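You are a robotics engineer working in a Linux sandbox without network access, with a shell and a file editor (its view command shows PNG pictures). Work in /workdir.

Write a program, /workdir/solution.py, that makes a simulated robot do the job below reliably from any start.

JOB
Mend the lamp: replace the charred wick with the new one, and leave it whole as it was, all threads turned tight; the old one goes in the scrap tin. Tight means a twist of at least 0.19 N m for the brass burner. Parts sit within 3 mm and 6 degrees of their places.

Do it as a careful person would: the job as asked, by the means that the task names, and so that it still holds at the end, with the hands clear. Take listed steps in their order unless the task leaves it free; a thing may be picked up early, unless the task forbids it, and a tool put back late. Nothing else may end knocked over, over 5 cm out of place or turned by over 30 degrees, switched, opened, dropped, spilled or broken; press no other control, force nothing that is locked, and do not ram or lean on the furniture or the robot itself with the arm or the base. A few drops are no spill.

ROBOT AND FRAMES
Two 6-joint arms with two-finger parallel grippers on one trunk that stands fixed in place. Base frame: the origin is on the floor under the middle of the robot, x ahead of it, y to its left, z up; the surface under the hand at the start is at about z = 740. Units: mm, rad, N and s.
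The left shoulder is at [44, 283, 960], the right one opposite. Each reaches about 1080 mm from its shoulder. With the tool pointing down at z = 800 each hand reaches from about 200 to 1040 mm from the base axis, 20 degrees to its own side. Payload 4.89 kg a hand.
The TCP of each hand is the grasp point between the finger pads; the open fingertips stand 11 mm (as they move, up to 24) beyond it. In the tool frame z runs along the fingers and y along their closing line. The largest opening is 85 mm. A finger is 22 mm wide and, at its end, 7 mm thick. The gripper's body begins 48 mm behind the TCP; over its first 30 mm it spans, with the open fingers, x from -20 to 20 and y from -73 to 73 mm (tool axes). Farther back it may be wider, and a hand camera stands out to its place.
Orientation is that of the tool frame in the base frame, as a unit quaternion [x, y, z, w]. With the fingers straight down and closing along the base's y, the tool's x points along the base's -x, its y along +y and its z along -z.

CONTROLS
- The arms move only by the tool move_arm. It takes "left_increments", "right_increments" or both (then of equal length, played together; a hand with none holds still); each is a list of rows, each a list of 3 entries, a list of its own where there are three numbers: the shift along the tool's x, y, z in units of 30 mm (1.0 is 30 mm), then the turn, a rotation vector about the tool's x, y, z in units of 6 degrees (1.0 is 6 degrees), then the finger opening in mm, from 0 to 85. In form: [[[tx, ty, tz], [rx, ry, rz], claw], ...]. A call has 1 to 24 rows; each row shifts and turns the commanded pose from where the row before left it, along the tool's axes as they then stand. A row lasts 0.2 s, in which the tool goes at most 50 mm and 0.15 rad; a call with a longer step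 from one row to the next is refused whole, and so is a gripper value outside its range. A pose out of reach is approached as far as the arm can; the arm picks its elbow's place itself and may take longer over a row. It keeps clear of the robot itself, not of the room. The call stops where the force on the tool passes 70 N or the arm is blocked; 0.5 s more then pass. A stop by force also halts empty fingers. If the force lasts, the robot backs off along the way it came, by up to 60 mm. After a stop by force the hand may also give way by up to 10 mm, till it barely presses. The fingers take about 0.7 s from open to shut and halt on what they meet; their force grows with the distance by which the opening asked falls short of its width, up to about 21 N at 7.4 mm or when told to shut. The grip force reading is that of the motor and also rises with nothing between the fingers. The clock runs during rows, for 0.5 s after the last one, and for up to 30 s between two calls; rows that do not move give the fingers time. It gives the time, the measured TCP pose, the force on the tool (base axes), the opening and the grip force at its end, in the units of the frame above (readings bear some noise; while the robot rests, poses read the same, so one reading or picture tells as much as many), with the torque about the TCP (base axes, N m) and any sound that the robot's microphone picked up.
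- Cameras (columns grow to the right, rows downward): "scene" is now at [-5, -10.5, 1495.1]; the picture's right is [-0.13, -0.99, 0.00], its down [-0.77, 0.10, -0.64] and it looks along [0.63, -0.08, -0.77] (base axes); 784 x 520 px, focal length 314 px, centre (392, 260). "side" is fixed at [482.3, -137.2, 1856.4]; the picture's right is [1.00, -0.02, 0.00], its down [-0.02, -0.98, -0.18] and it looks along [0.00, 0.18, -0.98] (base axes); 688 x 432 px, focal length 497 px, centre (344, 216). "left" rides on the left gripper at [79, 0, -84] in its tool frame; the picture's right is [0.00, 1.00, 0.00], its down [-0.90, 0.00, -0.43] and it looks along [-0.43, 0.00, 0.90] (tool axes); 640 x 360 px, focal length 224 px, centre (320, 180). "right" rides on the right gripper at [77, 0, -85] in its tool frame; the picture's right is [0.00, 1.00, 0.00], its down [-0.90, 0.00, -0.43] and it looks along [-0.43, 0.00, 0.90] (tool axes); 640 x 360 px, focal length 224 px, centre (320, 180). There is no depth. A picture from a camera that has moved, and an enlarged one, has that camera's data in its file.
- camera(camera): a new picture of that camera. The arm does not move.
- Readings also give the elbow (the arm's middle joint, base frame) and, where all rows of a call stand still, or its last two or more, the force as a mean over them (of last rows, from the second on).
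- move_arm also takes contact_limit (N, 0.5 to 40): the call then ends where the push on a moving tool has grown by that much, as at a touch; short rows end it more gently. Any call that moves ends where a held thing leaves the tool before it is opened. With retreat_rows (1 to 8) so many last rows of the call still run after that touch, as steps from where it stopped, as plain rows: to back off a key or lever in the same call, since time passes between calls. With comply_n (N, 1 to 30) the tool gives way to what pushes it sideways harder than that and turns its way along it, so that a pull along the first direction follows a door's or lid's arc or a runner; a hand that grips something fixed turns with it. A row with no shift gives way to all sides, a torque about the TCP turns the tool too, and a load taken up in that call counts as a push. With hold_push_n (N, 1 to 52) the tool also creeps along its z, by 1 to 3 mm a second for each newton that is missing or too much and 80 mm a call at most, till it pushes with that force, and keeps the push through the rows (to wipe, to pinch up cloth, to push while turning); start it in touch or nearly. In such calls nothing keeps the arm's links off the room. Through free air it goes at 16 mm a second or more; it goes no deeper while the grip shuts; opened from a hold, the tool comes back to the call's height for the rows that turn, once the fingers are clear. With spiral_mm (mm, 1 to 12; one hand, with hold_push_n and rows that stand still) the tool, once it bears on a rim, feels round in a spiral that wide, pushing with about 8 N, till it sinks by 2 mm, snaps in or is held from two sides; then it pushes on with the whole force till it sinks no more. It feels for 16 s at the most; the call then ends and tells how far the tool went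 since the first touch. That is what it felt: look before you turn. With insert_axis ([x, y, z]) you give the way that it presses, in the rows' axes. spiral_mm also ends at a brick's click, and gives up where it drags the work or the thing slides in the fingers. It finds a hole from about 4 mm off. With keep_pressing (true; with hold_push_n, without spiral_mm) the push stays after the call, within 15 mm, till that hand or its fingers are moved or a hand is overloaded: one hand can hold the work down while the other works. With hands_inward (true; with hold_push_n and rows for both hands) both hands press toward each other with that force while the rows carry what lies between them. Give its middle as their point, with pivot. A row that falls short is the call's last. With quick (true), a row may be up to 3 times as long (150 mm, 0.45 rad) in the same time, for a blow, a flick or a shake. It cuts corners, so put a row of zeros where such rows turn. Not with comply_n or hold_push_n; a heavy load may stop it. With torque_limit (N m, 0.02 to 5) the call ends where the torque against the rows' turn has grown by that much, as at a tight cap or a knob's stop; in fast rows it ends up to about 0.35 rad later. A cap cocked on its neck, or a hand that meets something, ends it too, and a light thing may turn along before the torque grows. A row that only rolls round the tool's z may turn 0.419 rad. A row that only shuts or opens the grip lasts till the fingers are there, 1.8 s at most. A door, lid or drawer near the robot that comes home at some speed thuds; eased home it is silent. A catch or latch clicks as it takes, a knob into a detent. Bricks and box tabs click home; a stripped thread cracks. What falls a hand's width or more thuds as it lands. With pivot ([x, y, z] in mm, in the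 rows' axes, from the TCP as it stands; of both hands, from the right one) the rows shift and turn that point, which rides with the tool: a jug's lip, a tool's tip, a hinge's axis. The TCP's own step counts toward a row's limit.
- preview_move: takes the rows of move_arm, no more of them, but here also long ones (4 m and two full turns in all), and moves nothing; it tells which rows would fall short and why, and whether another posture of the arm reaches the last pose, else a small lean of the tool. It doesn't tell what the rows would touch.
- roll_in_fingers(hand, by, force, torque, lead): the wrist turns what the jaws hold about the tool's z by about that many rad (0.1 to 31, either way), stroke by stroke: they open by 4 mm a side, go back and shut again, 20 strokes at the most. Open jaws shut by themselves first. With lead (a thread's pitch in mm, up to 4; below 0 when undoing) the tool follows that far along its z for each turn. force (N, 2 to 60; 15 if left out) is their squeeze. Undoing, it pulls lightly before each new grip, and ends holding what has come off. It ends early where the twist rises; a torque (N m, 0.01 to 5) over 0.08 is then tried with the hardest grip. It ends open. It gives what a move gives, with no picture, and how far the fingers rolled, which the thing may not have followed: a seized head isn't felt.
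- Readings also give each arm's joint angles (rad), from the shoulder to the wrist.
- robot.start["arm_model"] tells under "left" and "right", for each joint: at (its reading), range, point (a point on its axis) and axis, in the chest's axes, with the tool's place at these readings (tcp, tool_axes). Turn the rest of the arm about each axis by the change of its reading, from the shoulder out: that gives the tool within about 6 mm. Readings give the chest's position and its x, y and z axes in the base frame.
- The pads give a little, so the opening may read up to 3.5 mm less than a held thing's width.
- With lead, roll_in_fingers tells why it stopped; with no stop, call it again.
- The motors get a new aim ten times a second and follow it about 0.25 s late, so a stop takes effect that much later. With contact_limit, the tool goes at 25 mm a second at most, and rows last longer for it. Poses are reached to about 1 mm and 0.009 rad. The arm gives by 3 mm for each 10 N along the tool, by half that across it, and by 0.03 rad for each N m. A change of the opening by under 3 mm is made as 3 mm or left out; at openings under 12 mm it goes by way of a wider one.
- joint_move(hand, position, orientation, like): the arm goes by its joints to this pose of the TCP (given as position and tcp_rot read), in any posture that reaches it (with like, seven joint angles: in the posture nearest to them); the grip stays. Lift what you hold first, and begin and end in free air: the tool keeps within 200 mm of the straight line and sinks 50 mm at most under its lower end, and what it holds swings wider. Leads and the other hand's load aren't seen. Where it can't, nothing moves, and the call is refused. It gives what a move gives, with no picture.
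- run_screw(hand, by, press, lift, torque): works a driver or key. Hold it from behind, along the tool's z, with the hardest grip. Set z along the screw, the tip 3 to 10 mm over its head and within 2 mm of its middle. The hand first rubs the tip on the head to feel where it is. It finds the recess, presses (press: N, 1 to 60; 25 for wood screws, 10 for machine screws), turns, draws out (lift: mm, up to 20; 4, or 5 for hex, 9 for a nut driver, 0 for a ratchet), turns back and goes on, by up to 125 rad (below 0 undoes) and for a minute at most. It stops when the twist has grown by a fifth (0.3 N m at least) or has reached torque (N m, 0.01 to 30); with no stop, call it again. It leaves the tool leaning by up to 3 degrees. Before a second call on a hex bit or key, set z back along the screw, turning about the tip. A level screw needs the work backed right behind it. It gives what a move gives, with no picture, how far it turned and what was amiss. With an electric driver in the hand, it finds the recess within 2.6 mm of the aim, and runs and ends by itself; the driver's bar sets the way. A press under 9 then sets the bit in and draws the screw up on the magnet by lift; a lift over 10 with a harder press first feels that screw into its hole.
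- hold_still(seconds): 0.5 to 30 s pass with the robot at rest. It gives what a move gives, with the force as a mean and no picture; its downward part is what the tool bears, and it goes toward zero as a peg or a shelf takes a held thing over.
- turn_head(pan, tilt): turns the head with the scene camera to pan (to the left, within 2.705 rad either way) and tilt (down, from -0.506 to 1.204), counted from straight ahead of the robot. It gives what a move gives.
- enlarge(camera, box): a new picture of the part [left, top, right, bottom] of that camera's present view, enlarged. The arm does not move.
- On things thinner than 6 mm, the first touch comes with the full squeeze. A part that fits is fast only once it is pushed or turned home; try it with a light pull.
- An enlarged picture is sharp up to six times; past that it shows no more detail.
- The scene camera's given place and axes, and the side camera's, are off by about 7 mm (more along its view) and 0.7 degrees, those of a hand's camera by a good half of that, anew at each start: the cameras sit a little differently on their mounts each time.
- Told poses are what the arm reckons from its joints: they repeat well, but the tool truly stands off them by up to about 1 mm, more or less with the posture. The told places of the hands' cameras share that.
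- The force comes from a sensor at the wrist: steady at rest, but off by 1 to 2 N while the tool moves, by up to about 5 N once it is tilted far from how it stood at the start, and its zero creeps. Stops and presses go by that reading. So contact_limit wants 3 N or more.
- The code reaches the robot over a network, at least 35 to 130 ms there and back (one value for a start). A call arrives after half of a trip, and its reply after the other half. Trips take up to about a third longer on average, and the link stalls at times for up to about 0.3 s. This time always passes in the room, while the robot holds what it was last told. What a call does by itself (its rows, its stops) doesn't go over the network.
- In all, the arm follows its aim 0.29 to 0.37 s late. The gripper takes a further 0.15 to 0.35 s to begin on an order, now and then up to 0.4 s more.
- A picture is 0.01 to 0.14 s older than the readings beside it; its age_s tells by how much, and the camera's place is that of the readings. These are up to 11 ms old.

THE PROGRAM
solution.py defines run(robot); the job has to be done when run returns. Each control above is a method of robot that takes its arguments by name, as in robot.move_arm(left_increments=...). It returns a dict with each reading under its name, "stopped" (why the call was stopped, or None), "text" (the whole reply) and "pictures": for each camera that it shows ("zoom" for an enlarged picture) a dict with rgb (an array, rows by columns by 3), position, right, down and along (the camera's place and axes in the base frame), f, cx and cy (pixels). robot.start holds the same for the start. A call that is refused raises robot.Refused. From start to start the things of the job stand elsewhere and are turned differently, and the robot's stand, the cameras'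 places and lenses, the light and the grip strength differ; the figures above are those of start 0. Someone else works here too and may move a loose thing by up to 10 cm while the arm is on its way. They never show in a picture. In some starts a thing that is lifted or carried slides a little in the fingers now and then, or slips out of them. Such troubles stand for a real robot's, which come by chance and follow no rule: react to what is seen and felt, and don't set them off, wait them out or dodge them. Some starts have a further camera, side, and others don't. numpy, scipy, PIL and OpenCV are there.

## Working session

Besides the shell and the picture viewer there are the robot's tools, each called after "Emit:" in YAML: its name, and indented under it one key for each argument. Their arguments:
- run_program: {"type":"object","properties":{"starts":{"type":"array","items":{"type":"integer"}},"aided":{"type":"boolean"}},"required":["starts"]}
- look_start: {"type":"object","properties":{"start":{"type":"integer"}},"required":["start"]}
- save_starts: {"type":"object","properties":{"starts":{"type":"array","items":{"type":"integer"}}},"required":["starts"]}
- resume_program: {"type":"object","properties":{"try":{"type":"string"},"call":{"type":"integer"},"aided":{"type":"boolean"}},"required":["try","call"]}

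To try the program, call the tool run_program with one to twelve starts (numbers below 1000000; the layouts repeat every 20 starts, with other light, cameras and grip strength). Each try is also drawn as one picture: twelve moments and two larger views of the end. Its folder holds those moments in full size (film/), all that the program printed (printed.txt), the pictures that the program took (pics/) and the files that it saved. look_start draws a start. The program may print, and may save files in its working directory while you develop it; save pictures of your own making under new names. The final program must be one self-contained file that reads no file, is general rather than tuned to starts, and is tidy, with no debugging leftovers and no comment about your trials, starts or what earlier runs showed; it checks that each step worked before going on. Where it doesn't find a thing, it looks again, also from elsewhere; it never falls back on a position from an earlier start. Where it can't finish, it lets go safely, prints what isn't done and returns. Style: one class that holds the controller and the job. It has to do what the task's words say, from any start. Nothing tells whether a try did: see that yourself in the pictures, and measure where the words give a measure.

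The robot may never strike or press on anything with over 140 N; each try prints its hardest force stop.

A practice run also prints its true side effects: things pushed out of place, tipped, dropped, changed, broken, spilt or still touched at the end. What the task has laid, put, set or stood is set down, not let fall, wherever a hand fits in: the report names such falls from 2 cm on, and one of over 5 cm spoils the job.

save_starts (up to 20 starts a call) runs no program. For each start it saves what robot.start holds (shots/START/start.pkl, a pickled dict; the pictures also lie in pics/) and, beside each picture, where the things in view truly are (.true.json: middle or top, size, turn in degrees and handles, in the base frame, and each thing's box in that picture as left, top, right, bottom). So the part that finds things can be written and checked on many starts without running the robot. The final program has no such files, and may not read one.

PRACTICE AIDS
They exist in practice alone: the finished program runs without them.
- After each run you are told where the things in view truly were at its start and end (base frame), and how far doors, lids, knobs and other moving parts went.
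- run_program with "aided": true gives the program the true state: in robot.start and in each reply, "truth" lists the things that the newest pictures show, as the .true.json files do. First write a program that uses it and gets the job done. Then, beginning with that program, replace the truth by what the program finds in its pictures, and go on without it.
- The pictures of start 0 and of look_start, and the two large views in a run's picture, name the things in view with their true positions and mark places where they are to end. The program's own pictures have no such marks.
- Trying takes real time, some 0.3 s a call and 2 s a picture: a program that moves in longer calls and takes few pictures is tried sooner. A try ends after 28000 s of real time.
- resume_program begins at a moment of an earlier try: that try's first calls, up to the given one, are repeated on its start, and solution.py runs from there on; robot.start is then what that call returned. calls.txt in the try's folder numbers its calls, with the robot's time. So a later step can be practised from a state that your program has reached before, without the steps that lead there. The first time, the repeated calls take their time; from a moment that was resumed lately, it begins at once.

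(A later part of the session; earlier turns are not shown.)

```bash
cd /workdir/tmp; sed -n 520,572p head.py; sed -n 1,400p body.py
```

```text
    """The error of a camera's mount, and the place of an upright shape that all its views show."""
    fits = [fit(form, view, base, UP, 14, 10) for view in views]
    good = [(view, found.base) for view, found in zip(views, fits) if found.quality > SURE]
    if len(good) < 4:
        return None
    views, bases = zip(*good)
    state = np.r_[np.zeros(6), base[:2]]
    for reach in (0.8, 0.6):
        edges = [match_edges(form, view, place, UP, reach) for view, place in zip(views, bases)]

        def errors(x):
            place = at_height(x[6:], base[2])
            return np.concatenate([x[:3] / 3, x[3:6] / 0.007] + [
                misfit(form, remount(view, x[:6]), place, UP, e) / 0.15 for view, e in zip(views, edges)])

        state = least_squares(errors, state, loss="soft_l1", x_scale=[1, 1, 1, 0.003, 0.003, 0.003, 1, 1]).x
        typical = 0.15 * np.median(np.abs(errors(state)))
        bases = [at_height(state[6:], base[2])] * len(views)
    return (state[:6], bases[0]) if typical < 0.25 else None


def tin_score(tin, view, places, tolerance):
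    """How well the tin's rim matches at each place, and the yaw at which it does so best."""
    run, ends = np.linspace(-0.8, 0.8, 7), np.ones(7)
    rim = np.vstack([np.c_[run, ends], np.c_[run, -ends], np.c_[ends, run], np.c_[-ends, run]]) * tin.half
    along = np.repeat(np.eye(2), 14, 0)
    shown = np.ones((len(places), len(rim)), bool)
    yaws = np.arange(0, np.pi, tolerance / 30)
    values = np.array([agreement(view, places[:, None] + rim @ turn + tin.height * UP, along @ turn, shown, tolerance)
                       for turn in (turn_by(yaw * UP)[:, :2].T for yaw in yaws)])
    return values.max(0), yaws[values.argmax(0)]


def disc(radius):
    size = 2 * round(radius / CELL) + 1
    return cv2.getStructuringElement(cv2.MORPH_ELLIPSE, (size, size))


def bare_table(view, near):
    """The cells of the map that show the bare top on which near stands."""
    pixels = project(view, CELLS)
    top = sample(cv2.GaussianBlur(view.image, (0, 0), 0.8), pixels)
    light = 2 * np.log(cv2.GaussianBlur(top, (0, 0), 1.0) + 0.05)
    smooth = (np.hypot(*slopes(light.mean(-1))) < 0.04) & in_frame(view, pixels) \
        & (np.hypot(*slopes(light[..., 0] - light[..., 2])) < 0.02)
    count, labels = cv2.connectedComponents(cv2.erode(np.uint8(smooth), disc(8)), connectivity=4)
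    distance = length(CELLS[..., :2] - near[:2])
    votes = np.bincount(labels[(distance > 60) & (distance < 100)], minlength=count)
    votes[0] = 0
    keep = (votes > 0.3 * votes.max()) & (np.bincount(labels.ravel()) * CELL ** 2 > 150 ** 2)
    return cv2.dilate(np.uint8(keep[labels]), disc(12)) > 0


# ---------------------------------------------------------------- the controller and the job

class LampMender:
    """Takes the lamp apart, changes the wick and builds the lamp up again, with one hand at a time."""

    def __init__(self, robot):
        self.robot = robot
        self.reading = robot.start
        self.aim = {hand: self.measured(hand) for hand in HANDS}
        self.claw = {hand: 85.0 for hand in HANDS}
        self.mount = {}      # for each hand, the measured error of its camera's mount
        self.hand = None     # the hand at work
        self.moving = None   # the part that it is busy with
        self.load = None     # what it holds, with its pose in the tool frame
        self.font, self.tin = font(), scrap_tin()
        self.old_wick, self.new_wick = self.wicks = wick("charred wick", 23.7, True), wick("new wick", 25.2, False)
        self.burner, self.chimney, self.shade = burner(), chimney(), shade()
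        self.stack = [self.old_wick, self.burner, self.chimney, self.shade]    # what is on the lamp
        self.wanted = [self.new_wick, self.burner, self.chimney, self.shade]   # what is to be on it
        self.things = [self.font, self.tin, self.old_wick] + self.wanted
        self.tight = True        # whether the burner is screwed down
        self.scrapped = False    # whether the charred wick has been put in the tin
        self.bare = self.top = self.littered = np.zeros(CELLS.shape[:2], bool)
        self.wall = self.clutter = None
        self.blocked = []        # grips that the hand has set out for and not got to
        self.cleared = []        # parts that have been moved to make room for the next one

    # ------------------------------------------------------------ the job

    def mend(self):
        try:
            self.find_lamp()
            self.survey()
            self.work()
            print("The lamp is mended.")
        except Exception as trouble:
            undone = [f"the {part.name} is not fitted" for part in self.wanted[self.fitted():]] \
                + ["the charred wick is not in the tin"] * (not self.scrapped)
            print(f"Stopped: {trouble}. Not done: {'; '.join(undone)}.")
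        self.withdraw()

    def work(self):
        """Move one part after another, each time the one that the state of things calls for."""
        setbacks, troubled = 0, False
        for _ in range(8 + 3 * PATIENCE):
            try:
                if troubled:
                    self.recover(self.moving)
                    troubled = False
                step = self.next_step()
                if step is None:
                    return
                self.moving = part = step[0]
                fell_on_lamp = part.dropped and part in self.stack
                self.bring(*step)
                if fell_on_lamp:
                    self.check(self.topmost())
            except (RuntimeError, self.robot.Refused) as trouble:
                setbacks, troubled = setbacks + (5 if troubled else 1), True
                if setbacks > PATIENCE:
                    raise
                print(f"Setback: {trouble}.")
        raise RuntimeError("the parts do not stay in their places")

    def fitted(self):
        """How many parts, from the bottom up, are on the lamp as they should be."""
        right = [part is wanted and self.seated(part) and not part.dropped and (self.tight or part is not self.burner)
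                 for part, wanted in zip(self.stack, self.wanted)]
        return (right + [False]).index(False)

    def next_step(self):
        """The part to move next and the way to put it down; None when all is done."""
        done = self.fitted()
        if len(self.stack) > done:
            part = self.stack[-1]
        elif not self.scrapped:
            part = self.old_wick
        elif done < len(self.wanted):
            part = self.wanted[done]
        else:
            return None
        for other in self.wanted:
            if other is not part and other not in self.stack and not self.parked(other):
                return other, self.set_aside
        if part is self.old_wick:
            return part, self.put_in_tin
        due = self.scrapped and part is self.wanted[done] and part not in self.stack
        return part, self.put_on_lamp if due else self.set_aside

    def bring(self, part, put):
        """Hand a part to put; if no grip will do for that, set it down on the way or move what hems it in."""
        neighbours = [other for other in self.wanted if other not in [part] + self.stack + self.cleared
                      and length(middle(other) - middle(part)) < other.radius + 150]
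        neighbours.sort(key=lambda other: length(middle(other) - middle(part)) - other.radius)
        for thing, purpose in [(part, put)] + [(other, self.set_aside) for other in neighbours]:
            for way, goal, leans in self.routes(thing, purpose):
                grasp = self.plan(thing, goal, leans)
                if grasp:
                    self.moving, self.cleared = thing, [] if thing is part else self.cleared + [thing]
                    self.pick(thing, *grasp)
                    return way(goal)
        self.blocked = []
        if part is not self.old_wick or not self.in_tin(middle(part)):
            raise RuntimeError(f"no hand can get at the {part.name}")
        self.scrapped = True

    def routes(self, part, put):
        """Where the part might go next, best first: how to put it down, its pose there, the grips allowed."""
        fallen = part.axis[2] < 0.85
        leans = np.radians(np.arange(-part.steepest, part.steepest + 1, 7.5))
        slight = [0.0] if part is self.burner else SLIGHT_LEANS
        if put == self.put_in_tin:
            floor = self.tin.base + self.tin.floor * UP
            yield (put, resting(part, floor, np.pi / 2, self.wall.yaw), leans) if fallen else (put, (floor, UP), slight)
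        elif put == self.put_on_lamp and not fallen:
            yield put, (self.seat(part), UP), slight
        crews = [[self.hand], HANDS, [other_hand(self.hand)]] if fallen or put == self.set_aside else [HANDS]
        spots = [spot for hands in crews for spot in self.parking_spots(part, hands)
                 if not self.standing(part) or length(spot - part.base) > 50]
        for spot in spots:
            yield self.set_aside, (spot, UP), leans if fallen else slight
        for spot in spots if fallen and part is not self.burner else []:
            for side in (1, -1):
                yield self.set_aside, resting(part, spot, part.tilts[-1], self.wall.yaw + side * np.pi / 2), leans

    def recover(self, part):
        """After a setback with this part: free the hand and see where things are."""
        if self.load:
            self.rule_out(self.load_pose()[0])
            with suppress(RuntimeError):
                self.check_others(part)
            if self.unload(part):
                return
        if self.load:
            raise RuntimeError(f"there is no place to set the {part.name} down")
        self.grip(part.opening)
        self.locate(part)
        self.check_others(part)

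    def unload(self, part):
        """Set the held part down wherever there is room; tells whether that went well."""
        for put, goal, _ in self.routes(part, self.set_aside):
            if self.load:
                with suppress(RuntimeError):
                    put(goal)
                    return True
        return False

    def check(self, thing):
        """See that a thing is still where it was, or else find it."""
        aside = 160 * HANDS[self.hand] if self.load else 0
        self.look_at(thing.base, 0, aside, columns(thing)[:, 3].max() - TABLE + 130)
        if not self.sight(thing):
            self.locate(thing)

    def check_others(self, part):
        """Check the things other than this part, since they may have been moved or knocked."""
        for thing in [self.tin] + self.wanted:
            if thing is not part and thing not in self.stack:
                with suppress(RuntimeError):
                    self.check(thing)
        if part not in self.stack:
            self.check(self.topmost())

    def withdraw(self):
        """End with the hand empty and clear of everything."""
        if self.hand is None:
            return
        if self.load:
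            self.unload(self.load.part)
        if self.load:
            with suppress(RuntimeError):
                self.move(at_height(self.aim[self.hand][0], TABLE + 20), step=5, rest=0, contact_limit=4)
        if self.claw[self.hand] == 0:
            self.load = None
            self.grip(80)
        position, rotation = self.aim[self.hand]
        self.move(at_height(position, max(position[2], self.travel_height(None, rotation))), step=20, rest=0)
        rotation = tool_down(np.clip(yaw_of(rotation), -1.5, 1.5))
        self.move(self.within_reach(at_height(position, TABLE + 340), rotation), rotation)

    # ------------------------------------------------------------ where things are

    def seat(self, part):
        return self.font.base + part.seat * UP

    def topmost(self):
        return self.stack[-1] if self.stack else self.font

    def carried(self):
        return self.load.part if self.load else None

    def seated(self, thing):
        return thing is self.font or (thing in self.stack and thing.axis is UP and thing.base[2] == TABLE + thing.seat
                                      and length(thing.base - self.seat(thing)) < 3.5)

    def standing(self, thing):
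        return thing.axis is UP and thing.base[2] == TABLE

    def parked(self, part):
        return self.standing(part) and length(part.base - self.font.base) > part.radius + self.burner.radius + 12

    def note(self, thing, base, axis=UP):
        """Remember a thing's pose, and whether that is on the lamp."""
        if length(axis - UP) < 0.07:
            for level in (TABLE, TABLE + thing.seat):
                if abs(base[2] - level) < 2.5:
                    base, axis = at_height(base, level), UP
        if self.seated(thing) and axis is UP and base[2] == thing.base[2]:
            shift = base - thing.base
            for part in [self.font] + self.stack:
                part.base = part.base + shift
        thing.base, thing.axis = base, axis
        if thing is self.font or thing is self.tin:
            return
        on_lamp = base[2] > TABLE + 50 and length((middle(thing) - self.font.base)[:2]) < 70
        if on_lamp != (thing in self.stack):
            self.stack = [part for part in self.stack if part is not thing] + [thing] * bool(on_lamp)

    def in_tin(self, point):
        offset = (point - self.tin.base) @ turn_by(self.tin.yaw * UP)
        return bool((np.abs(offset) < [*self.tin.half - 8, 26]).all())

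    # ------------------------------------------------------------ picking and placing

    def pick(self, part, hand, yaw, lean):
        """Take a part and lift it clear, looking again before each move."""
        def look(aside):
            if not self.sight(part, aside):
                raise RuntimeError(f"the {part.name} is not where it was")
            return grip_pose(part, part.base, part.axis, yaw, lean)

        self.use(hand)
        position, rotation = grip_pose(part, part.base, part.axis, yaw, lean)
        self.blocked.append((position, rotation))
        if not self.travel(position + HOVER * UP, rotation, part.opening):
            raise RuntimeError(f"the hand does not get over the {part.name}")
        planned = position
        position, rotation = look(15)
        if length(position - planned) > 2:
            self.glide(position + HOVER * UP, rotation, contact_limit=8)
        if not self.glide(position, rotation, step=5, contact_limit=5):
            raise RuntimeError(f"the hand does not get to the {part.name}")
        self.blocked.pop()
        planned = position
        position, rotation = look(8)
        if length(position - planned) > 1:
            self.move(position, rotation, step=5, contact_limit=5)
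        if abs(self.grip(0) - part.width) > 4:
            raise RuntimeError(f"the {part.name} is not between the fingers")
        look(8)
        if part is self.burner and part in self.stack and part.axis[2] > 0.99:
            self.unscrew()
        position, rotation = self.measured(hand)
        self.load = Record(part=part, lean=lean, base=(part.base - position) @ rotation, axis=part.axis @ rotation)
        self.stack = [other for other in self.stack if other is not part]
        if not self.move(at_height(position, max(position[2], self.travel_height(part, rotation))), step=12):
            raise RuntimeError(f"the {part.name} does not lift")

    def load_pose(self):
        position, rotation = self.measured(self.hand)
        return position + rotation @ self.load.base, rotation @ self.load.axis

    def check_load(self):
        """See how the part sits in the fingers now; it may have slid down as far as their tips."""
        part, (position, rotation) = self.load.part, self.measured(self.hand)
        base, axis = self.load_pose()
        fits = []
        for slide in np.arange(0, slack(part), 15):
            fits.append(self.examine(part, base - slide * UP, axis, 10, 10, 0.2))
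            if fits[-1].quality > PLAIN:
                break
        found = max(fits, key=lambda found: found.quality - 0.003 * abs(found.base[2] - base[2]))
        if found.quality > SEEN:
            self.load.base, self.load.axis = (found.base - position) @ rotation, found.axis @ rotation

    def pose_for(self, base, axis, yaw):
        """The tool's pose at which the held part has this pose."""
        rotation = tilted(axis) @ tool_down(yaw, self.load.lean)
        rotation = turn_by(np.cross(rotation @ self.load.axis, axis)) @ rotation
        return base - rotation @ self.load.base, rotation

    def release_yaw(self, base, axis):
        """The best yaw for setting the held part down at this pose."""
        yaws, costs = self.grip_costs(self.hand, self.load.part, base, axis, self.load.lean)
        costs += np.abs(yaws - yaw_of(self.aim[self.hand][1]))
        if not np.isfinite(costs.min()):
            raise RuntimeError(f"the hand cannot take the {self.load.part.name} there")
        return yaws[costs.argmin()]

    def lower(self, base, axis, overlap=0.0):
        """Lower the held part till it is felt to rest at this pose; overlap is how high it may meet something."""
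        part, yaw = self.load.part, self.release_yaw(base, axis)
        entry = base + (overlap + 8) * UP
        if not self.travel(*self.pose_for(entry + (slack(part) - 5) * UP, axis, yaw)):
            raise RuntimeError(f"the {part.name} does not get over its place")
        around = [turn_by((yaw + angle) * UP) @ [part.play, 0, 0] for angle in np.radians([180, 0, 120, 300, 240, 60])]
        for nudge in [np.zeros(3)] * 2 + around:
            self.check_load()
            self.glide(*self.pose_for(entry + nudge, axis, yaw), step=5, rest=0, contact_limit=8)
            if self.feel_down(self.pose_for(base + nudge, axis, yaw)[0], overlap) < (2 if axis is UP else 4):
                part.base, part.axis = base, axis
                return
            self.move(self.pose_for(entry + nudge, axis, yaw)[0], step=12)
        raise RuntimeError(f"the {part.name} does not go down into its place")

    def feel_down(self, position, overlap):
        """Go down till the held part bears on something; gives how far the hand then is above position."""
        def gap():
            return self.measured(self.hand)[0][2] - position[2]

        if overlap > 50:
            self.move(position + 14 * UP, step=5, rest=0, contact_limit=4)
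        if not self.reading["stopped"]:
            self.move(position - (20 if overlap else 45) * UP, step=2.5, rest=0, contact_limit=6 if overlap else 4)
        if not self.reading["stopped"]:
            raise RuntimeError(f"there is nothing under the {self.load.part.name}")
        if overlap and 2 < gap() < 8:
            # A part that has caught on a small edge may slide past it at a second, slower push.
            self.move(position - 4 * UP, step=1, rest=0, contact_limit=6)
        return gap()

    def let_go(self):
        """Open, draw the fingers up off the part and see how it rests."""
        part, self.load, self.blocked = self.load.part, None, []
        part.dropped = False
        self.grip(part.opening)
        self.move(self.aim[self.hand][0] + HOVER * UP, step=12)
        found = self.examine(part, part.base, part.axis, 6, 6, 0.12)
        if found.quality < SEEN:
            raise RuntimeError(f"the {part.name} is not where it was put")
        self.note(part, found.base, found.axis)

    def set_aside(self, goal):
        self.lower(*goal)
        self.let_go()

    def put_in_tin(self, goal):
        base, axis = goal
        offset = base - self.tin.base
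        self.travel(*self.pose_for(base + 125 * UP, axis, self.release_yaw(base, axis)))
        if not self.sight(self.tin):
            self.locate(self.tin)
        self.lower(self.tin.base + offset, axis, 12)
        self.let_go()
        self.check(self.tin)
        self.scrapped = self.in_tin(middle(self.old_wick))

    def put_on_lamp(self, goal):
        part = self.load.part
        below = self.burner if self.burner in self.stack else self.font
        self.look_past_load(goal[0])
        if not self.sight(below):
            self.locate(below)
            self.look_past_load(self.seat(part))
            if not (self.sight(below) and self.seated(below)):
                raise RuntimeError("the lamp is not to be seen")
        rest = self.seat(part) + (part is self.burner) * LEAD * THREAD_TURN * UP
        highest = max(thing.base[2] + thing.height for thing in [self.font] + self.stack)
        self.lower(rest, UP, highest - rest[2])
        if part is self.burner:
            self.screw_in()
        else:
            self.let_go()

    def look_past_load(self, goal):
        """Go to where the camera sees the goal beside the held part."""
        part = self.load.part
        position, rotation = self.pose_for(goal, UP, self.release_yaw(goal, UP))
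        position = at_height(position, self.travel_height(part, rotation))
        sides = [position + sign * min(160, 3.5 * part.radius - 5) * rotation[:, 1] for sign in (1, -1)]

        def merit(side):
            room = min(self.spare_reach(self.hand, side, rotation), self.wall_gap(side) - part.radius, 30)
            return room - 0.01 * length(side - self.aim[self.hand][0])

        self.travel(self.within_reach(max(sides, key=merit), rotation), rotation)

    # ------------------------------------------------------------ the thread

    def stroke(self):
        """The least and the greatest yaw between which the hand can turn on the burner."""
        yaws, costs = self.grip_costs(self.hand, self.burner, self.seat(self.burner), UP, 0.0)
        free = np.isfinite(costs) & (np.abs(yaws - self.wall.yaw) < 1.6)
        low = high = int(np.where(free, np.abs(yaws - yaw_of(self.aim[self.hand][1])), np.inf).argmin())
        while free[low - 1]:
            low -= 1
        while free[high + 1]:
            high += 1
        if high - low < 2:
            raise RuntimeError("there is no room to turn the burner")
        return yaws[low], yaws[high]

    def regrip(self, yaw):
        """Take a new hold on the burner at this yaw; gives the torque that reads as none."""
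        self.grip(self.burner.opening)
        self.move(*grip_pose(self.burner, self.burner.base, UP, yaw, 0.0), turn=0.4)
        zero = self.sensed("ft_torque")[2]
        if abs(self.grip(0) - self.burner.width) > 4:
            raise RuntimeError("the burner is not between the fingers")
```

```bash
cd /workdir/tmp; sed -n 400,864p body.py
```

```text
            raise RuntimeError("the burner is not between the fingers")
        return zero

    def roll(self, angle, **limits):
        """Turn the held burner, following its thread; gives the angle turned."""
        position, rotation = self.aim[self.hand]
        seat, base = self.seat(self.burner)[2], self.burner.base

        def rise(turned):
            return np.clip(base[2] + LEAD * turned, seat, seat + LEAD * THREAD_TURN) - base[2]

        self.move(position + rise(angle) * UP, turn_by(angle * UP) @ rotation, rest=0, **limits)
        turned = yaw_of(self.aim[self.hand][1]) - yaw_of(rotation)
        self.burner.base = base + rise(turned) * UP
        return turned

    def unscrew(self):
        """Undo the burner, stroke by stroke, and end holding it once a light pull lifts it."""
        left = THREAD_TURN + 0.4 if self.tight else -0.1
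        while left > -2 * THREAD_TURN:
            if left < 0:
                position = self.aim[self.hand][0]
                if self.move(position + 4 * UP, step=1, rest=0, contact_limit=6):
                    self.burner.base = self.burner.base + 4 * UP
                    return
                self.move(position)
            low, high = self.stroke()
            self.regrip(low)
            pace, self.tight = 0.15 if self.tight else 0.3, False
            left -= max(self.roll(high - low, turn=pace), 0.5)
        raise RuntimeError("the burner does not come off")

    def screw_in(self):
        """Run the burner down its thread, then tighten it in small steps by the measured twist."""
        low, high = self.stroke()
        load, self.load = self.load, None
        self.stack.append(self.burner)
        zero = self.sensed("ft_torque")[2]
        turned, snug = 0.0, False
        while turned < 2 * THREAD_TURN:
            if not snug:
                pace = 0.3 if turned + high - low < THREAD_TURN - 0.7 else 0.13
                turned -= self.roll(low - yaw_of(self.aim[self.hand][1]), turn=pace, torque_limit=0.12)
                snug = bool(self.reading["stopped"])
            while snug and yaw_of(self.aim[self.hand][1]) > low + 0.04:
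                turned -= self.roll(-0.04)
                if self.sensed("ft_torque")[2] - zero > TIGHT:
                    if turned < THREAD_TURN - np.pi:
                        raise RuntimeError("the burner binds on its thread")
                    self.roll(-0.05)
                    self.burner.base, self.tight, self.load = self.seat(self.burner), True, load
                    return self.let_go()
            zero = self.regrip(high)
        raise RuntimeError("the burner does not get tight")

    # ------------------------------------------------------------ looking

    def picture(self):
        mount = self.mount.get(self.hand, np.zeros(6))
        return make_view(self.robot.camera(camera=self.hand)["pictures"][self.hand], mount)

    def close_up(self, form, base, axis, margin):
        """A view from the working hand, enlarged to show a shape at this pose with a margin round it."""
        hand, start = self.hand, self.robot.start
        mount = self.mount.get(hand, np.zeros(6))
        view = make_view(start["pictures"][hand], mount)
        (p0, r0), (p1, r1) = self.measured(hand, start), self.measured(hand)
        view.position, view.axes = p1 + r1 @ r0.T @ (view.position - p0), r1 @ r0.T @ view.axes
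        points = outline(form, base[None], axis[None], view.position, 24)[0][0]
        pixels, size = project(view, points), np.array(view.image.shape[1::-1])
        border = margin * view.f / length(points - view.position).mean()
        half = np.clip(np.ptp(pixels, axis=0) / 2 + border, 30, size / 2)
        centre = np.clip((pixels.min(0) + pixels.max(0)) / 2, half, size - half)
        box = np.r_[centre - half, centre + half].astype(int).tolist()
        return make_view(self.robot.enlarge(camera=hand, box=box)["pictures"]["zoom"], mount)

    def examine(self, thing, base, axis, aside, rise=0.0, tilt=0.0, unsure=False):
        """The best fit of a thing, within these bounds of a pose, to a new close-up."""
        view = self.close_up(thing.aside, base, axis, aside + 4)
        if thing is self.tin:
            places = grid(base, aside + 20, 2.5)
            values, yaws = tin_score(thing, view, places, 1.5)
            return Record(base=places[values.argmax()], axis=UP, yaw=yaws[values.argmax()], quality=values.max())
        found = fit(aspect(thing, view, base, axis), view, base, axis, aside, rise, tilt)
        if thing is not self.carried() and abs(found.axis[2]) < 0.55 and middle(thing, found)[2] < TABLE + 90:
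            ground = TABLE + self.tin.floor * self.in_tin(middle(thing, found))
            lying = fit_lying(thing, view, found, ground)
            found = lying if lying.quality > found.quality - 0.08 else found
        if unsure and thing in self.wicks:
            judge_wick(thing, view, found)
        if unsure and thing is self.chimney and found.base[2] < TABLE + 50:
            judge_glass(thing, view, found)
        if unsure and lowest_point(thing, found.base, found.axis) < TABLE - 6:
            found.quality -= 0.2
        return found

    def accept(self, thing, found):
        if found.quality > SEEN:
            self.note(thing, found.base, found.axis)
            if thing is self.tin:
                thing.yaw = found.yaw
        return found.quality > SEEN

    def sight(self, thing, aside=15):
        """Measure a thing's pose near where it was; tells whether it is there."""
        freedom = () if self.seated(thing) or self.standing(thing) else (6, 0.15)
        return self.accept(thing, self.examine(thing, thing.base, thing.axis, aside, *freedom))

    def find_lamp(self):
        """Find the lamp in the first pictures, or else in new ones, and measure it from close by."""
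        lamp, places = whole_lamp(), grid(np.array([700.0, 0.0, TABLE]), 480, 8)
        views = [make_view(picture, np.zeros(6)) for camera, picture in self.robot.start["pictures"].items()
                 if camera != "side"]
        for attempt in range(3):
            values = sum(score(lamp, view, places, UP, 5, 16) for view in views)
            for place in places[list(peaks(places, values, 80, 2))]:
                for part in [self.font] + self.stack:
                    part.base = place + part.seat * UP
                self.use(min(HANDS, key=lambda hand: length(place - self.shoulder(hand))))
                self.travel(self.within_reach(place + 320 * UP, tool_down(0.0)), tool_down(0.0))
                if self.sight(self.shade, 50) and self.calibrate():
                    return
            views = []
            for hand, side in HANDS.items():
                self.use(hand)
                self.travel(np.array([500.0 + 120 * attempt, side * 150, TABLE + 390]), tool_down(0.0))
                views.append(self.picture())
        raise RuntimeError("the lamp is not to be seen")

    def calibrate(self):
        """Measure how the working hand's camera sits, by looking at the lamp's top from five sides."""
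        part = [thing for thing in [self.font] + self.stack if self.seated(thing)][-1]
        rim = shape(part.height, 30, part.above.rings[:2])
        top = part.base + part.height * UP
        level = max(self.travel_height(), top[2] + 75)
        views = []
        for yaw, offset in ((-1.4, (0, 0, 10)), (0, (0, 0, 10)), (1.4, (0, 0, 10)), (0, (0, 70, 0)), (0, (-60, 0, 70))):
            self.travel(self.within_reach(at_height(top, level) + offset, tool_down(yaw)), tool_down(yaw))
            views.append(self.close_up(rim, part.base, UP, 16))
        result = fit_mount(rim, views, part.base)
        if result:
            self.mount[self.hand] = result[0]
            self.note(part, result[1])
        return bool(result)

    def look_at(self, centre, back, left, height):
        """Go to look down on a place from so far back, to its left and over the table."""
        position, facing = at_height(centre, TABLE) + [-back, left, height], tool_down(0.0)
        position[2] = max(position[2], self.travel_height(self.carried()))
        self.travel(self.within_reach(position, facing), facing)

    def views_round(self, centre, lookouts):
        """Pictures from places round centre, given as so far back, to the hand's own side and over the table."""
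        for back, aside, height in lookouts:
            self.look_at(centre, back, HANDS[self.hand] * aside, height)
            yield self.picture()

    def survey(self):
        """Look over the table from several sides, to map its bare top and find the new wick and the tin."""
        missing = [self.new_wick, self.tin]
        lookouts = [(60, 170, 390), (70, -130, 390), (200, 40, 390), (0, 290, 390), (0, -280, 390)]
        for count, view in enumerate(self.views_round(self.font.base, lookouts), 1):
            self.map_table(bare_table(view, self.font.base))
            searches = [(thing, self.search(thing, view, self.top, [0.0])) for thing in missing]
            missing = [thing for thing, finds in searches if not self.confirm(thing, finds)]
            if count > 2 and not missing:
                return self.map_clutter()
        raise RuntimeError("cannot find the " + " or the ".join(thing.name for thing in missing))

    def locate(self, thing):
        """Look for a thing from several sides, round where it was last, in whatever pose it may be."""
        lookouts = [(0, 0, 290), (50, 140, 320), (50, -140, 320), (130, 0, 390), (60, 300, 390), (60, -300, 390)]
        centre = at_height(middle(thing), TABLE)
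        for count, view in enumerate(self.views_round(centre, lookouts)):
            region = self.top & (length(CELLS - centre) < 280 + 100 * count)
            if count < 3:
                region &= ~self.littered
            ignored = [self.tin] * (count < 3 and thing not in [self.tin, *self.wicks])
            finds = self.search(thing, view, region, [0.0, *thing.tilts], ignored)
            if self.confirm(thing, finds):
                return
        raise RuntimeError(f"cannot find the {thing.name}")

    def search(self, thing, view, region, tilts, ignored=()):
        """The best two fits among the things in a wide view that look most like this one."""
        lamp = [self.font] + self.stack if self.seated(thing) else []
        others = [other for other in self.things
                  if other.base is not None and other not in [thing, self.carried(), self.tin] + lamp]
        hide(view, [*others, *ignored], CELLS[self.wall_gap(CELLS) > (-400 if lamp else -15)])
        finds = []
        for pose_and_bounds in self.candidates(thing, view, region, tilts):
            finds.append(self.examine(thing, *pose_and_bounds, unsure=True))
            if finds[-1].quality > PLAIN:
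                break
        return best_first(finds)[:2]

    def candidates(self, thing, view, region, tilts):
        """Poses of a thing that are worth a close look, each with how far off it may be."""
        places = CELLS[region]
        if thing is self.tin:
            places = CELLS[::2, ::2][region[::2, ::2]]
            yield from ((places[k], UP, 10) for k in peaks(places, tin_score(thing, view, places, 4)[0], 30, 3))
            return
        near_lamp = len(tilts) > 1 and length((thing.base - self.font.base)[:2]) < 130
        if near_lamp:
            yield self.seat(thing) + 12 * UP, UP, 18, 14, 0.3
        if len(tilts) > 1 and thing in self.wicks:
            # A fallen wick is too small for its outline to tell in a wide view, but its brass band shows.
            values = brass_specks(view, places, thing.radius)
            for k in peaks(places, np.where(values > 0.1, values, -np.inf), 30, 3):
                near, spots = self.close_up(thing.aside, places[k], UP, 25), grid(places[k], 20, CELL)
                for pose in likeliest(thing, near, [(spots, tilt) for tilt in tilts])[:2]:
                    yield pose.base, pose.axis, 4, 4, 0.15
            tilts = [0.0]
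        on_lamp = [(places + thing.seat * UP, 0.0)] * (thing in self.stack)
        poses = likeliest(thing, view, [(places, tilt) for tilt in tilts] + on_lamp)
        upright = next((k for k, pose in enumerate(poses) if pose.axis[2] == 1), 0)
        for pose in poses[:4] + poses[max(upright, 4):upright + 1]:
            yield (pose.base, pose.axis, 10) + (10, 0.25) * int(pose.axis[2] < 1)
        if near_lamp:
            # It may hang on the lamp askew.
            yield self.seat(thing) + 12 * UP, UP, 15 + 0.45 * thing.height, 12 + 0.25 * thing.height, 1.1

    def confirm(self, thing, finds):
        """Look at each find once more from its other side, if the hand is free; tells whether one is the thing."""
        for found in finds:
            if found.quality > SEEN and not self.load:
                centre = middle(thing, found)
                self.look_at(centre, 20, np.copysign(100, centre[1] - self.aim[self.hand][0][1]), 290)
                freedom = (6, 0.15) if found.axis[2] < 1 else ()
                found = self.examine(thing, found.base, found.axis, 8, *freedom, unsure=True)
            if found.quality > SURE:
                return self.accept(thing, found)
        return False

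    def map_table(self, bare):
        """Take the table's outline from its bare cells; the leaflets stand along its far side."""
        self.bare = self.bare | bare
        corners = np.argwhere(self.bare)[:, ::-1].astype(np.int32)
        if len(corners) < 100:
            raise RuntimeError("cannot make out the table top")
        hull = cv2.convexHull(corners)
        self.top = cv2.fillConvexPoly(np.zeros(bare.shape, np.uint8), hull, 1) > 0
        yaws = np.radians(np.arange(-70, 70, 0.5))
        normals = np.c_[np.cos(yaws), np.sin(yaws), 0 * yaws]
        depths = CELLS[hull[:, 0, 1], hull[:, 0, 0]] @ normals.T
        best = np.ptp(depths, axis=0).argmin()
        self.wall = Record(yaw=yaws[best], normal=normals[best], depth=depths[:, best].max())

    def map_clutter(self):
        """Whatever is on the table away from the things of the job counts as columns of a fixed height."""
        covered = cv2.erode(np.uint8(self.top & ~self.bare), disc(8)) > 0
        for thing in (self.font, self.tin, self.new_wick):
            covered &= length(CELLS - thing.base) > thing.radius + 75
        cells = CELLS[::4, ::4][covered[::4, ::4]]
        self.clutter = np.c_[cells[:, :2], np.tile([12, TABLE + CLUTTER], (len(cells), 1))]
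        self.littered = cv2.dilate(np.uint8(covered), disc(20)) > 0

    def rule_out(self, place):
        """Set nothing down at this place any more."""
        self.bare = self.bare & (length(CELLS - at_height(place, TABLE)) > 15)

    # ------------------------------------------------------------ planning

    def shoulder(self, hand):
        return np.add(self.robot.start["chest position"], self.robot.start["arm_model"][hand]["point"][0])

    def wrist(self, hand, position, rotation):
        """At this pose of the tool: the two ends of the wrist's offset, and how far the hand is rolled."""
        shoulder, centre = self.shoulder(hand), position - TOOL_LENGTH * rotation[:, 2]
        x, y, _ = centre - shoulder
        heading = np.arctan2(y, x) + HANDS[hand] * np.arcsin(min(WRIST_OFFSET / np.hypot(x, y), 1))
        across = np.array([-np.sin(heading), np.cos(heading), 0.0])
        link = np.cross(rotation[:, 2], across)
        roll = np.arctan2(link @ rotation[:, 1], -link @ rotation[:, 0]) if length(link) > 0.3 else np.pi
        joint = centre - WRIST_LINK * unit(link)
        return joint, joint + HANDS[hand] * WRIST_OFFSET * across, roll

    def idle_place(self, hand):
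        return at_height(self.shoulder(hand) + [330, 30 * HANDS[hand], 0], TABLE + 400)

    def spare_reach(self, hand, position, rotation):
        """How much further the arm could stretch, fold or near the idle hand; below 0 if it can't take the pose."""
        _, forearm_end, roll = self.wrist(hand, position, rotation)
        span = length(forearm_end - self.shoulder(hand))
        apart = length((position - self.idle_place(other_hand(hand)))[:2])
        return min(ARM_SPAN - span, span - ARM_FOLD, apart - HANDS_APART) if abs(roll) < 2.8 else -1.0

    def within_reach(self, position, rotation):
        """The position, drawn toward the middle of the working arm's reach as far as is needed."""
        easy = at_height(self.shoulder(self.hand) + [520, -120 * HANDS[self.hand], 0], position[2])
        for _ in range(120):
            if self.spare_reach(self.hand, position, rotation) > 8:
                break
            position = position + 10 * unit(easy - position)
        return position

    def wall_gap(self, points):
        return self.wall.depth - points @ self.wall.normal

    def obstacles(self, part, place):
        """What stands on the table, but for the part and what is under it at place, as columns."""
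        known = [thing for thing in self.things if thing.base is not None and thing is not part]
        return np.vstack([self.clutter[length(self.clutter[:, :2] - place[:2]) > 60]] + [
            columns(thing) for thing in known if thing is self.tin or length((thing.base - place)[:2]) > 30])

    def clearance(self, hand, position, rotation, body, obstacles):
        """The least gap between the hand and wrist at this pose and the obstacles or the leaflets."""
        centres = np.vstack([position + body[:, :3] @ rotation.T, *self.wrist(hand, position, rotation)[:2]])
        radii = np.r_[body[:, 3], 60, 60][:, None]
        if (centres[:, 2:] - radii).min() < TABLE + 1:
            return -np.inf
        aside = np.c_[length(centres[:, None, :2] - obstacles[:, :2]) - obstacles[:, 2], self.wall_gap(centres)]
        above = centres[:, 2:] - np.r_[obstacles[:, 3], TABLE + BACKDROP]
        return (np.hypot(np.maximum(aside, 0), np.maximum(above, 0)) - radii).min()

    def grip_costs(self, hand, part, base, axis, lean):
        """The yaws at which a part at this pose might be held, and how awkward each is; infinite if impossible."""
        heading = np.arctan2(axis[1], axis[0])
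        along = (np.r_[SPINS + np.pi, SPINS] + heading) % (2 * np.pi) - np.pi
        yaws = self.wall.yaw + YAWS if abs(axis[2]) > 0.95 else along
        body, obstacles = hand_body(part.opening), self.obstacles(part, base + part.height / 2 * axis)
        costs = np.full(len(yaws), np.inf)
        for k, yaw in enumerate(yaws):
            position, rotation = grip_pose(part, base, axis, yaw, lean)
            slant = np.arccos(np.clip(-rotation[2, 2], -1, 1))
            blocked = any(length(position - p) < 12 and np.trace(r.T @ rotation) > 2.8 for p, r in self.blocked)
            if slant > 1.42 or blocked:
                continue
            level = max(position[2] + HOVER, self.travel_height(part, rotation))
            spare = min(self.spare_reach(hand, p, rotation) for p in (position, at_height(position, level)))
            if spare > 5 and (gap := self.clearance(hand, position, rotation, body, obstacles)) > 1:
                costs[k] = max(0, 20 - gap) / 3 + max(0, 20 - spare) / 5 + abs(yaw - self.wall.yaw) + 12 * slant ** 1.5
        return yaws, costs

    def plan(self, part, goal, leans):
        """The hand, yaw and lean of the best grip for taking the part to goal, if there is any."""
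        best, least = None, np.inf
        for hand in HANDS:
            for lean in leans:
                yaws, here = self.grip_costs(hand, part, part.base, part.axis, lean)
                if here.min() < least:
                    later, there = self.grip_costs(hand, part, *goal, lean)
                    costs = here[:, None] + there + np.abs(yaws[:, None] - later) \
                        + (hand != self.hand) + 4 * (hand not in self.mount)
                    if costs.min() < least:
                        best, least = (hand, yaws[costs.min(1).argmin()], lean), costs.min()
        return best

    def parking_spots(self, part, hands):
        """Bare places for the part, best first, that leave room for the parts still to come off the lamp."""
        edge = cv2.distanceTransform(np.uint8(self.bare), cv2.DIST_L2, 5)[::2, ::2] * CELL
        reach = np.max([length((CELLS[::2, ::2] - self.shoulder(hand))[..., :2]) for hand in hands], 0)
        usable = (edge > 20) & (reach < 880)
        places, edge, reach = CELLS[::2, ::2][usable], edge[usable], reach[usable]
        way = (places - self.font.base)[:, :2]

        def options(parts, taken):
            size = parts[0].radius
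            cost = 0.15 * length(way) + 2 * np.maximum(0, 35 + size - edge) + np.maximum(0, reach - 790) \
                + np.maximum(0, 70 + size - self.wall_gap(places)) + np.where(edge > size + 8, 0, np.inf)
            for centre, radius in taken:
                offset = (centre - self.font.base)[:2]
                gap = length(way - offset) - radius - size
                cost += np.where(gap > 12, np.maximum(0, 125 - min(radius, size) - gap) ** 2 / 50, np.inf)
                if length(offset) > 1:
                    # It is better not to carry the part over other things.
                    share = np.clip(way @ offset / np.maximum(length(way) ** 2, 1), 0, 1)
                    cost += 0.5 * np.maximum(0, radius + size - length(share[:, None] * way - offset))
            for k in peaks(places, -cost, 50, 12 if len(parts) > 1 else 4):
                later = options(parts[1:], taken + [(places[k], size)]) if len(parts) > 1 else [(0, None)]
                yield cost[k] + min((total for total, _ in later), default=1e4), places[k]

        taken = [(middle(thing), thing.radius + thing.height / 2 * length(thing.axis[:2]))
                 for thing in self.things if thing is not part and thing not in self.stack]
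        coming = [other for other in self.stack[:0:-1] if other is not part and self.old_wick in self.stack]
        return [place for _, place in sorted(options([part] + coming, taken), key=lambda option: option[0])[:4]]

    # ------------------------------------------------------------ moving

    def measured(self, hand, reading=None):
        reading = reading or self.reading
        return np.array(reading[hand + "_position"], float), Rotation.from_quat(reading[hand + "_tcp_rot"]).as_matrix()

    def sensed(self, name):
        return np.array(self.reading[f"{self.hand}_{name}"], float)

    def move(self, position=None, rotation=None, claw=None, step=45.0, turn=0.14, rest=1, **limits):
        """Move the working hand in a straight line; tells whether it got there unstopped."""
        hand = self.hand
        start = self.aim[hand]
        goal = (start[0] if position is None else position, start[1] if rotation is None else rotation)
        if claw is not None:
            self.claw[hand] = float(claw)
        path = waypoints(start, goal, min(step, 28.0) if self.load else step, turn) + [goal] * rest
        rows = [[(r0.T @ (p1 - p0) / 30).tolist(), (np.degrees(turn_of(r0.T @ r1)) / 6).tolist(), self.claw[hand]]
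                for (p0, r0), (p1, r1) in zip(path, path[1:])]
        for k in range(0, len(rows), 24):
            self.reading = self.robot.move_arm(**{hand + "_increments": rows[k:k + 24]}, **limits)
            if self.reading["stopped"]:
                break
        position, rotation = self.measured(hand)
        off, twist = position - goal[0], turn_of(goal[1].T @ rotation)
        arrived = not self.reading["stopped"] and length(off) < 4 and length(twist) < 0.04
        trim = 0.3 if rest else 0.0
        if arrived:
            self.aim[hand] = goal[0] + trim * off, goal[1] @ turn_by(trim * twist)
        else:
            pressing = not self.reading["stopped"] and length(self.sensed("ft_force")) > 10
            self.aim[hand] = goal if pressing else (position, rotation)
        if self.load:
            self.check_grip()
        return arrived

    def check_grip(self):
        """Raise if the part has left the fingers, and remember where that was."""
        part = self.load.part
        if "left the tool" in (self.reading["stopped"] or "") or abs(self.sensed("gripper_width") - part.width) > 4:
            base, part.axis = self.load_pose()
            part.base = at_height(base, min(base[2], TABLE + part.seat + 30))
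            part.dropped, self.load = True, None
            raise RuntimeError(f"the {part.name} slipped out of the fingers")

    def grip(self, claw):
        self.move(claw=claw, rest=0)
        return float(self.sensed("gripper_width"))

    def travel_height(self, part=None, *rotations):
        """The TCP's height at which the hand, turned so, and the part that it holds pass over everything."""
        tops = [columns(thing)[:, 3].max() for thing in self.things if thing is not part and thing.base is not None]
        depths = [(OPEN_HAND[:, 3] - OPEN_HAND[:, :3] @ rotation[2]).max() + 18 for rotation in rotations]
        # The part may slide till its top is at the fingertips.
        return max(tops) + max([FINGERTIP + (part.height if part else 18)] + depths)

    def glide(self, position, rotation=None, claw=None, **manner):
        """Move through what should be free air; tells whether the hand got there."""
        arrived = self.move(position, rotation, claw, **manner)
        if self.reading["stopped"]:
            raise RuntimeError("the hand met something on its way")
        return arrived

    def travel(self, position, rotation, claw=None):
        """Go over the top of everything on the table and down to a pose by feel; tells whether the hand got there."""
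        here, facing = self.aim[self.hand]
        level = self.travel_height(self.carried(), facing, rotation)
        caution = {}
        if here[2] < level - 2:
            self.glide(at_height(here, level), rest=0)
        if position[2] < level - 2:
            self.glide(at_height(position, level), rotation, claw, rest=0)
            caution = {"step": 12, "contact_limit": 8}
        return any(self.glide(position, rotation, claw, **caution) for _ in range(2))

    def use(self, hand):
        """Make this the working hand, with the other one drawn back out of its way."""
        if hand != self.hand:
            self.hand = other_hand(hand)
            self.travel(self.idle_place(self.hand), tool_down(0.0))
            self.hand = hand
        if self.mount and hand not in self.mount and not self.calibrate():
            raise RuntimeError(f"the {hand} hand's camera does not see the lamp")


def run(robot):
    LampMender(robot).mend()
```

```bash
cd /workdir/tmp; cat debug.py; cat ed.py lg.sh brief.py; ls /workdir /workdir/tries 2>/dev/null | tail -30
```

```text
# ======================= development logging (not part of the final program)
import time as _time, traceback as _tb, sys as _sys
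_INJECT = 0.0
_ON, _LO, _HI, _EACH, _TIP = "", 20, 420, 2, 0
_NEAR = 0
_LOG = open('log.txt', 'w')
_T = {}
_FITS = []
_NAMES = {'font': 'oil lamp font', 'new wick': 'wick', 'charred wick': 'charred wick', 'burner': 'brass burner',
          'chimney': 'glass chimney', 'shade': 'milk glass shade', 'tin': 'scrap tin'}
_ST = Record(t=0.0, pics=0, calls=0, me=None, drop=None, load=None, drops={}, view=None)
def _fmt(x):
    if isinstance(x, np.ndarray): return np.round(x, 1 if np.abs(x).max() > 1.001 else 2).tolist()
    if isinstance(x, (float, np.floating)): return round(float(x), 2)
    if isinstance(x, (tuple, list)): return [_fmt(y) for y in x]
    return getattr(x, 'name', getattr(x, '__name__', x))
def _log(*a):
    print('%6.1f c%d' % (_ST.t, _ST.calls), *[_fmt(x) for x in a], file=_LOG, flush=True)
class _Spy:
    def __init__(s, r):
        s.r = r; s.start = r.start; s.Refused = r.Refused; s.seen(r.start)
        s.rng = np.random.default_rng(int(np.abs(r.start['pictures']['left']['rgb']).sum()))
    def seen(s, res):
        if 'time' in res: _ST.t = res['time']
        for t in res.get('truth', []) or []:
            if 'centre' in t and t['name'] in _NAMES.values():
                o = _T.get(t['name']); me = _ST.me
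                held = me and me.load and _NAMES[me.load.part.name] == t['name']
                if o and not held and not o['held'] and (length(np.subtract(o['centre'], t['centre'])) > 5 or abs(o['tilt'] - t['tilt']) > 3):
                    _log('   MOVED', t['name'], o['centre'], '->', t['centre'], 'tilt', t['tilt'], 'since c%d' % o['at'])
                _T[t['name']] = dict(t, at=_ST.calls, held=held)
        if _ST.me and _ST.me.load and _NAMES[_ST.me.load.part.name] in _T: _T[_NAMES[_ST.me.load.part.name]]['held'] = True
    def inject(s, kw):
        me = _ST.me
        if not (_INJECT and me and me.load): return
        if me.load is not _ST.load:
            _ST.load = me.load; n = me.load.part.name
            _ST.drop = s.rng.uniform(_LO, _HI) if not (_NEAR and me.load.part.dropped) and s.rng.random() < _INJECT and (not _ON or any(w in n for w in _ON.split(','))) and _ST.drops.get(n, 0) < _EACH and sum(_ST.drops.values()) < 7 else None
        if _ST.drop is None: return
        rows = kw[me.hand + '_increments']
        p, R = me.measured(me.hand)
        for k, r in enumerate(rows):
            p = p + 30 * R @ np.array(r[0]); R = R @ turn_by(np.radians(6) * np.array(r[1]))
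            if _NEAR and length((p - me.font.base)[:2]) > _NEAR: continue
            _ST.drop -= 30 * length(np.array(r[0]))
            if _ST.drop < 0:
                if _TIP and k < 14 and me.measured(me.hand)[0][2] > 940:
                    a = s.rng.uniform(-np.pi, np.pi); n = int(s.rng.integers(_TIP - 1, _TIP + 2))
                    rows = rows[:k] + [[[0, 0, 0], [1.3 * np.cos(a), 1.3 * np.sin(a), 0], 0.0]] * n + [[[0, 0, 0], [0, 0, 0], 0.0]]; k += n
                kw[me.hand + '_increments'] = (rows[:k] + [[a, b, 85.0] for a, b, _ in rows[k:k + 3]] + [[[0, 0, 0], [0, 0, 0], 85.0]] * 2)[-24:] if k < 20 else rows
                if k < 20:
                    _ST.drop = None; n = me.load.part.name; _ST.drops[n] = _ST.drops.get(n, 0) + 1; _log('   INJECT', n)
                return
    def __getattr__(s, name):
        def call(**kw):
            _ST.calls += 1
            if name == 'move_arm': s.inject(kw)
            res = getattr(s.r, name)(**kw); s.seen(res)
            if res.get('pictures'): _ST.pics += 1
            if res.get('stopped'):
                h = _ST.me.hand
                _log('   STOP', res['stopped'].replace('the force on the tool changed by as much as was asked', 'touch').replace('stopped in ', '')[:110], np.array(res[h + '_position']), 'F', np.array(res[h + '_ft_force']), 'Tz', res[h + '_ft_torque'][2], 'w', res[h + '_gripper_width'])
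            if 'thud' in res.get('text', '') or 'crack' in res.get('text', ''): _log('   SOUND', [l for l in res['text'].split('\n') if 'thud' in l or 'crack' in l][0][:80])
            return res
        return call
def _truth(name):
    t = _T.get(_NAMES.get(name))
    return t if t and t['at'] == _ST.calls else None
_close_up, _examine = LampMender.close_up, LampMender.examine
def _cu(self, *a):
    _ST.view = _close_up(self, *a); return _ST.view
def _ex(self, thing, base, axis, *spread, **kw):
    f = _examine(self, thing, base, axis, *spread, **kw); view = _ST.view
    t = _truth(thing.name); c = f.base + f.axis * thing.height / 2
    _log('   fit', thing.name, _sys._getframe(1).f_code.co_name, 'p%d' % _ST.pics, spread, 'q', f.quality, 'c', c, 'd', f.base - base, 'tilt', np.degrees(np.arccos(np.clip(f.axis[2], -1, 1))),
         *(('ERR', c - t['centre'], 'ttilt', t['tilt']) if t else ()))
    _FITS.append(dict(name=thing.name, pic=_ST.pics, call=_ST.calls, base=base, axis=axis, spread=spread, found=vars(f), truth=t,
                      position=view.position, axes=view.axes, held=bool(self.load), by=_sys._getframe(1).f_code.co_name))
    if thing is not self.tin:
        im = (view.image[:, :, ::-1] ** 1.5 * 255).astype(np.uint8).copy()
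        p, _, s = outline(aspect(thing, view, f.base, f.axis), f.base[None], f.axis[None], view.position, 36)
        for u in project(view, p[0][s[0]]): cv2.circle(im, tuple(int(x) for x in np.round(np.clip(u, -1e4, 1e4) * 16)), 20, (0, 0, 255), -1, cv2.LINE_AA, 4)
        cv2.putText(im, '%s %.2f' % (thing.name, f.quality), (4, im.shape[0] - 8), 0, 0.9, (0, 255, 0), 2)
        cv2.imwrite('fit_%03d.jpg' % _ST.pics, im)
    return f
LampMender.close_up, LampMender.examine = _cu, _ex
def _wrap(name):
    inner = getattr(LampMender, name)
    def outer(self, *a, **k):
        _ST.me = self
        args = [x for x in a if not hasattr(x, 'image') and not (isinstance(x, np.ndarray) and x.size > 3)]
        if name == 'withdraw' and self.hand: self.picture(); self.robot.camera(camera='scene'); _log('     T', {k: (v['centre'], v['tilt']) for k, v in _T.items() if k in _NAMES.values()})
        if name not in _QUIET: _log('>', name, *args)
        if name == 'search' and len(a[3]) > 1: cv2.imwrite('wide_%03d.jpg' % _ST.pics, (a[1].image[:, :, ::-1] ** 2 * 255).astype(np.uint8))
        if name == 'bring':
            import pickle; pickle.dump({k: v for k, v in vars(self).items() if k not in ('robot', 'reading')}, open('state_%03d.pkl' % _ST.calls, 'wb'))
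        try: r = inner(self, *a, **k)
        except RuntimeError as e:
            if name in ('bring', 'recover'): _log('  RAISE', str(e))
            raise
        except Exception:
            if name in ('bring', 'recover', 'survey'): _tb.print_exc(file=_LOG)
            raise
        if name in _SHOW: _log('  <', name, *(args if name in _QUIET else ()), '=', r)
        if name == 'roll': _log('     Tz', self.sensed('ft_torque')[2], 'F', self.sensed('ft_force'), 'w', float(self.sensed('gripper_width')), 'z', self.measured(self.hand)[0][2])
        if name == 'locate': _log('  FOUND', a[0].name, middle(a[0]), 'axis', a[0].axis, 'truth', *[_T.get(_NAMES[a[0].name], {}).get(k) for k in ('centre', 'tilt')], 'stack', len(self.stack))
        if name == 'map_table': _log('     wall', np.degrees(self.wall.yaw), self.wall.depth)
        if name == 'calibrate': _log('     mount', self.mount.get(self.hand, np.zeros(6))[:3], np.degrees(self.mount.get(self.hand, np.zeros(6))[3:]))
        if name == 'lower': _log('     at', self.measured(self.hand)[0], 'F', self.sensed('ft_force'))
        if name == 'move' and not r and not self.reading['stopped']: _log('   SHORT', self.measured(self.hand)[0], 'for', a[0] if a else None, self.reading[self.hand + '_joint angles'])
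        return r
    setattr(LampMender, name, outer)
_QUIET = {'roll', 'grip', 'sight', 'plan', 'map_table', 'move', 'use', 'stroke', 'search'}
_SHOW = {'roll', 'grip', 'plan', 'calibrate', 'stroke'}
for _n in _QUIET | _SHOW | {'bring', 'pick', 'lower', 'locate', 'survey', 'find_lamp', 'check_load', 'let_go', 'unscrew', 'screw_in', 'withdraw', 'recover'}:
    if hasattr(LampMender, _n): _wrap(_n)
def run(robot):
    t0 = _time.time()
    try:
        LampMender(_Spy(robot)).mend()
    except Exception:
        _tb.print_exc(file=_LOG); print(_tb.format_exc()[-600:])
    _LOG.flush()
    import pickle; pickle.dump(_FITS, open('fits.pkl', 'wb'))
    print('real %.0f s, cpu %.0f s, robot %.0f s, pics %d, calls %d' % (_time.time() - t0, _time.process_time(), _ST.t, _ST.pics, _ST.calls))
import re
def sub(f,a,b,n=1):
    s=open(f).read()
    assert s.count(a)>=1,('missing',a[:60])
    assert n==0 or s.count(a)==n,('count',s.count(a),a[:60])
    open(f,'w').write(s.replace(a,b))
def func(f,name,new):
    """replace a function or method (up to the next def / section at the same indent)"""
    s=open(f).read()
    m=re.search(r'^( *)def '+name+r'\(',s,re.M); ind=m[1]
    e=re.search(r'\n\n+(?='+ind+r'(def |# ---|class )|\S)' if ind else r'\n\n\n',s[m.start():])
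    end=m.start()+e.start() if e else len(s)
    if new.strip(): s=s[:m.start()]+new.strip('\n')+s[end:]
    else: s=s[:m.start()]+s[m.start()+e.end():]
    open(f,'w').write(s)
#!/bin/bash
# lg.sh 020_34 from to [regex to drop]
d=/workdir/runs/${1/_/_start}
awk -v a=$2 -v b=$3 '{c=substr($2,2)+0; if(c>=a&&c<=b)print}' $d/log.txt | grep -Ev "${4:-XXXX}" | sed -E 's/^ *[0-9.]+ //; s/([0-9]{2})\.[0-9]+([], ])/\1\2/g; s/\.0([], ])/\1/g; s/, /,/g; s/ +/ /g; s/; the commanded.*tool got//' | cut -c1-175
import sys,glob,re,pickle,numpy as np
for d in sorted(glob.glob('/workdir/runs/%s_*'%sys.argv[1]),key=lambda s:int(s.split('start')[1])):
    out=[]; last=''
    for l in open(d+'/log.txt'):
        l=l.strip(); m=re.search(r'fit (.*?) p(\d+) \[10, 1., 0.2\] q ([-\d.]+) c \[.*?\] d (\[.*?\]) tilt ([\d.]+)',l)
        if m:
            if np.linalg.norm(eval(m[4]))>3 and float(m[3])>0.42: out.append('%s slide %s p%s q%s %s %s'%(l.split()[1],m[1],m[2],m[3],m[4],m[5]))
        elif 'INJECT' in l: last='inj'
        elif 'RAISE' in l and 'slipped' in l:
            if last!='inj': out.append(l.split()[1]+' REAL SLIP')
            last=''
        elif any(k in l for k in('MOVED','RAISE','FOUND','SHORT','Error')) or ('STOP' in l and 'touch' not in l and 'torque grew' not in l and 'left the tool' not in l):
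            out.append(re.sub(r'\.\d(?=[,\]])','',re.sub(r'\s+',' ',l)).split(' ',1)[1][:140])
    print('==',d.split('/')[-1],[x for x in open(d+'/printed.txt').read().strip().split('\n') if not x.startswith('Setback')][0][:110])
    for o in out[:int(sys.argv[2]) if len(sys.argv)>2 else 8]: print('   ',o)
/workdir:
pics
runs
shots
solution.py
start0
tmp
```

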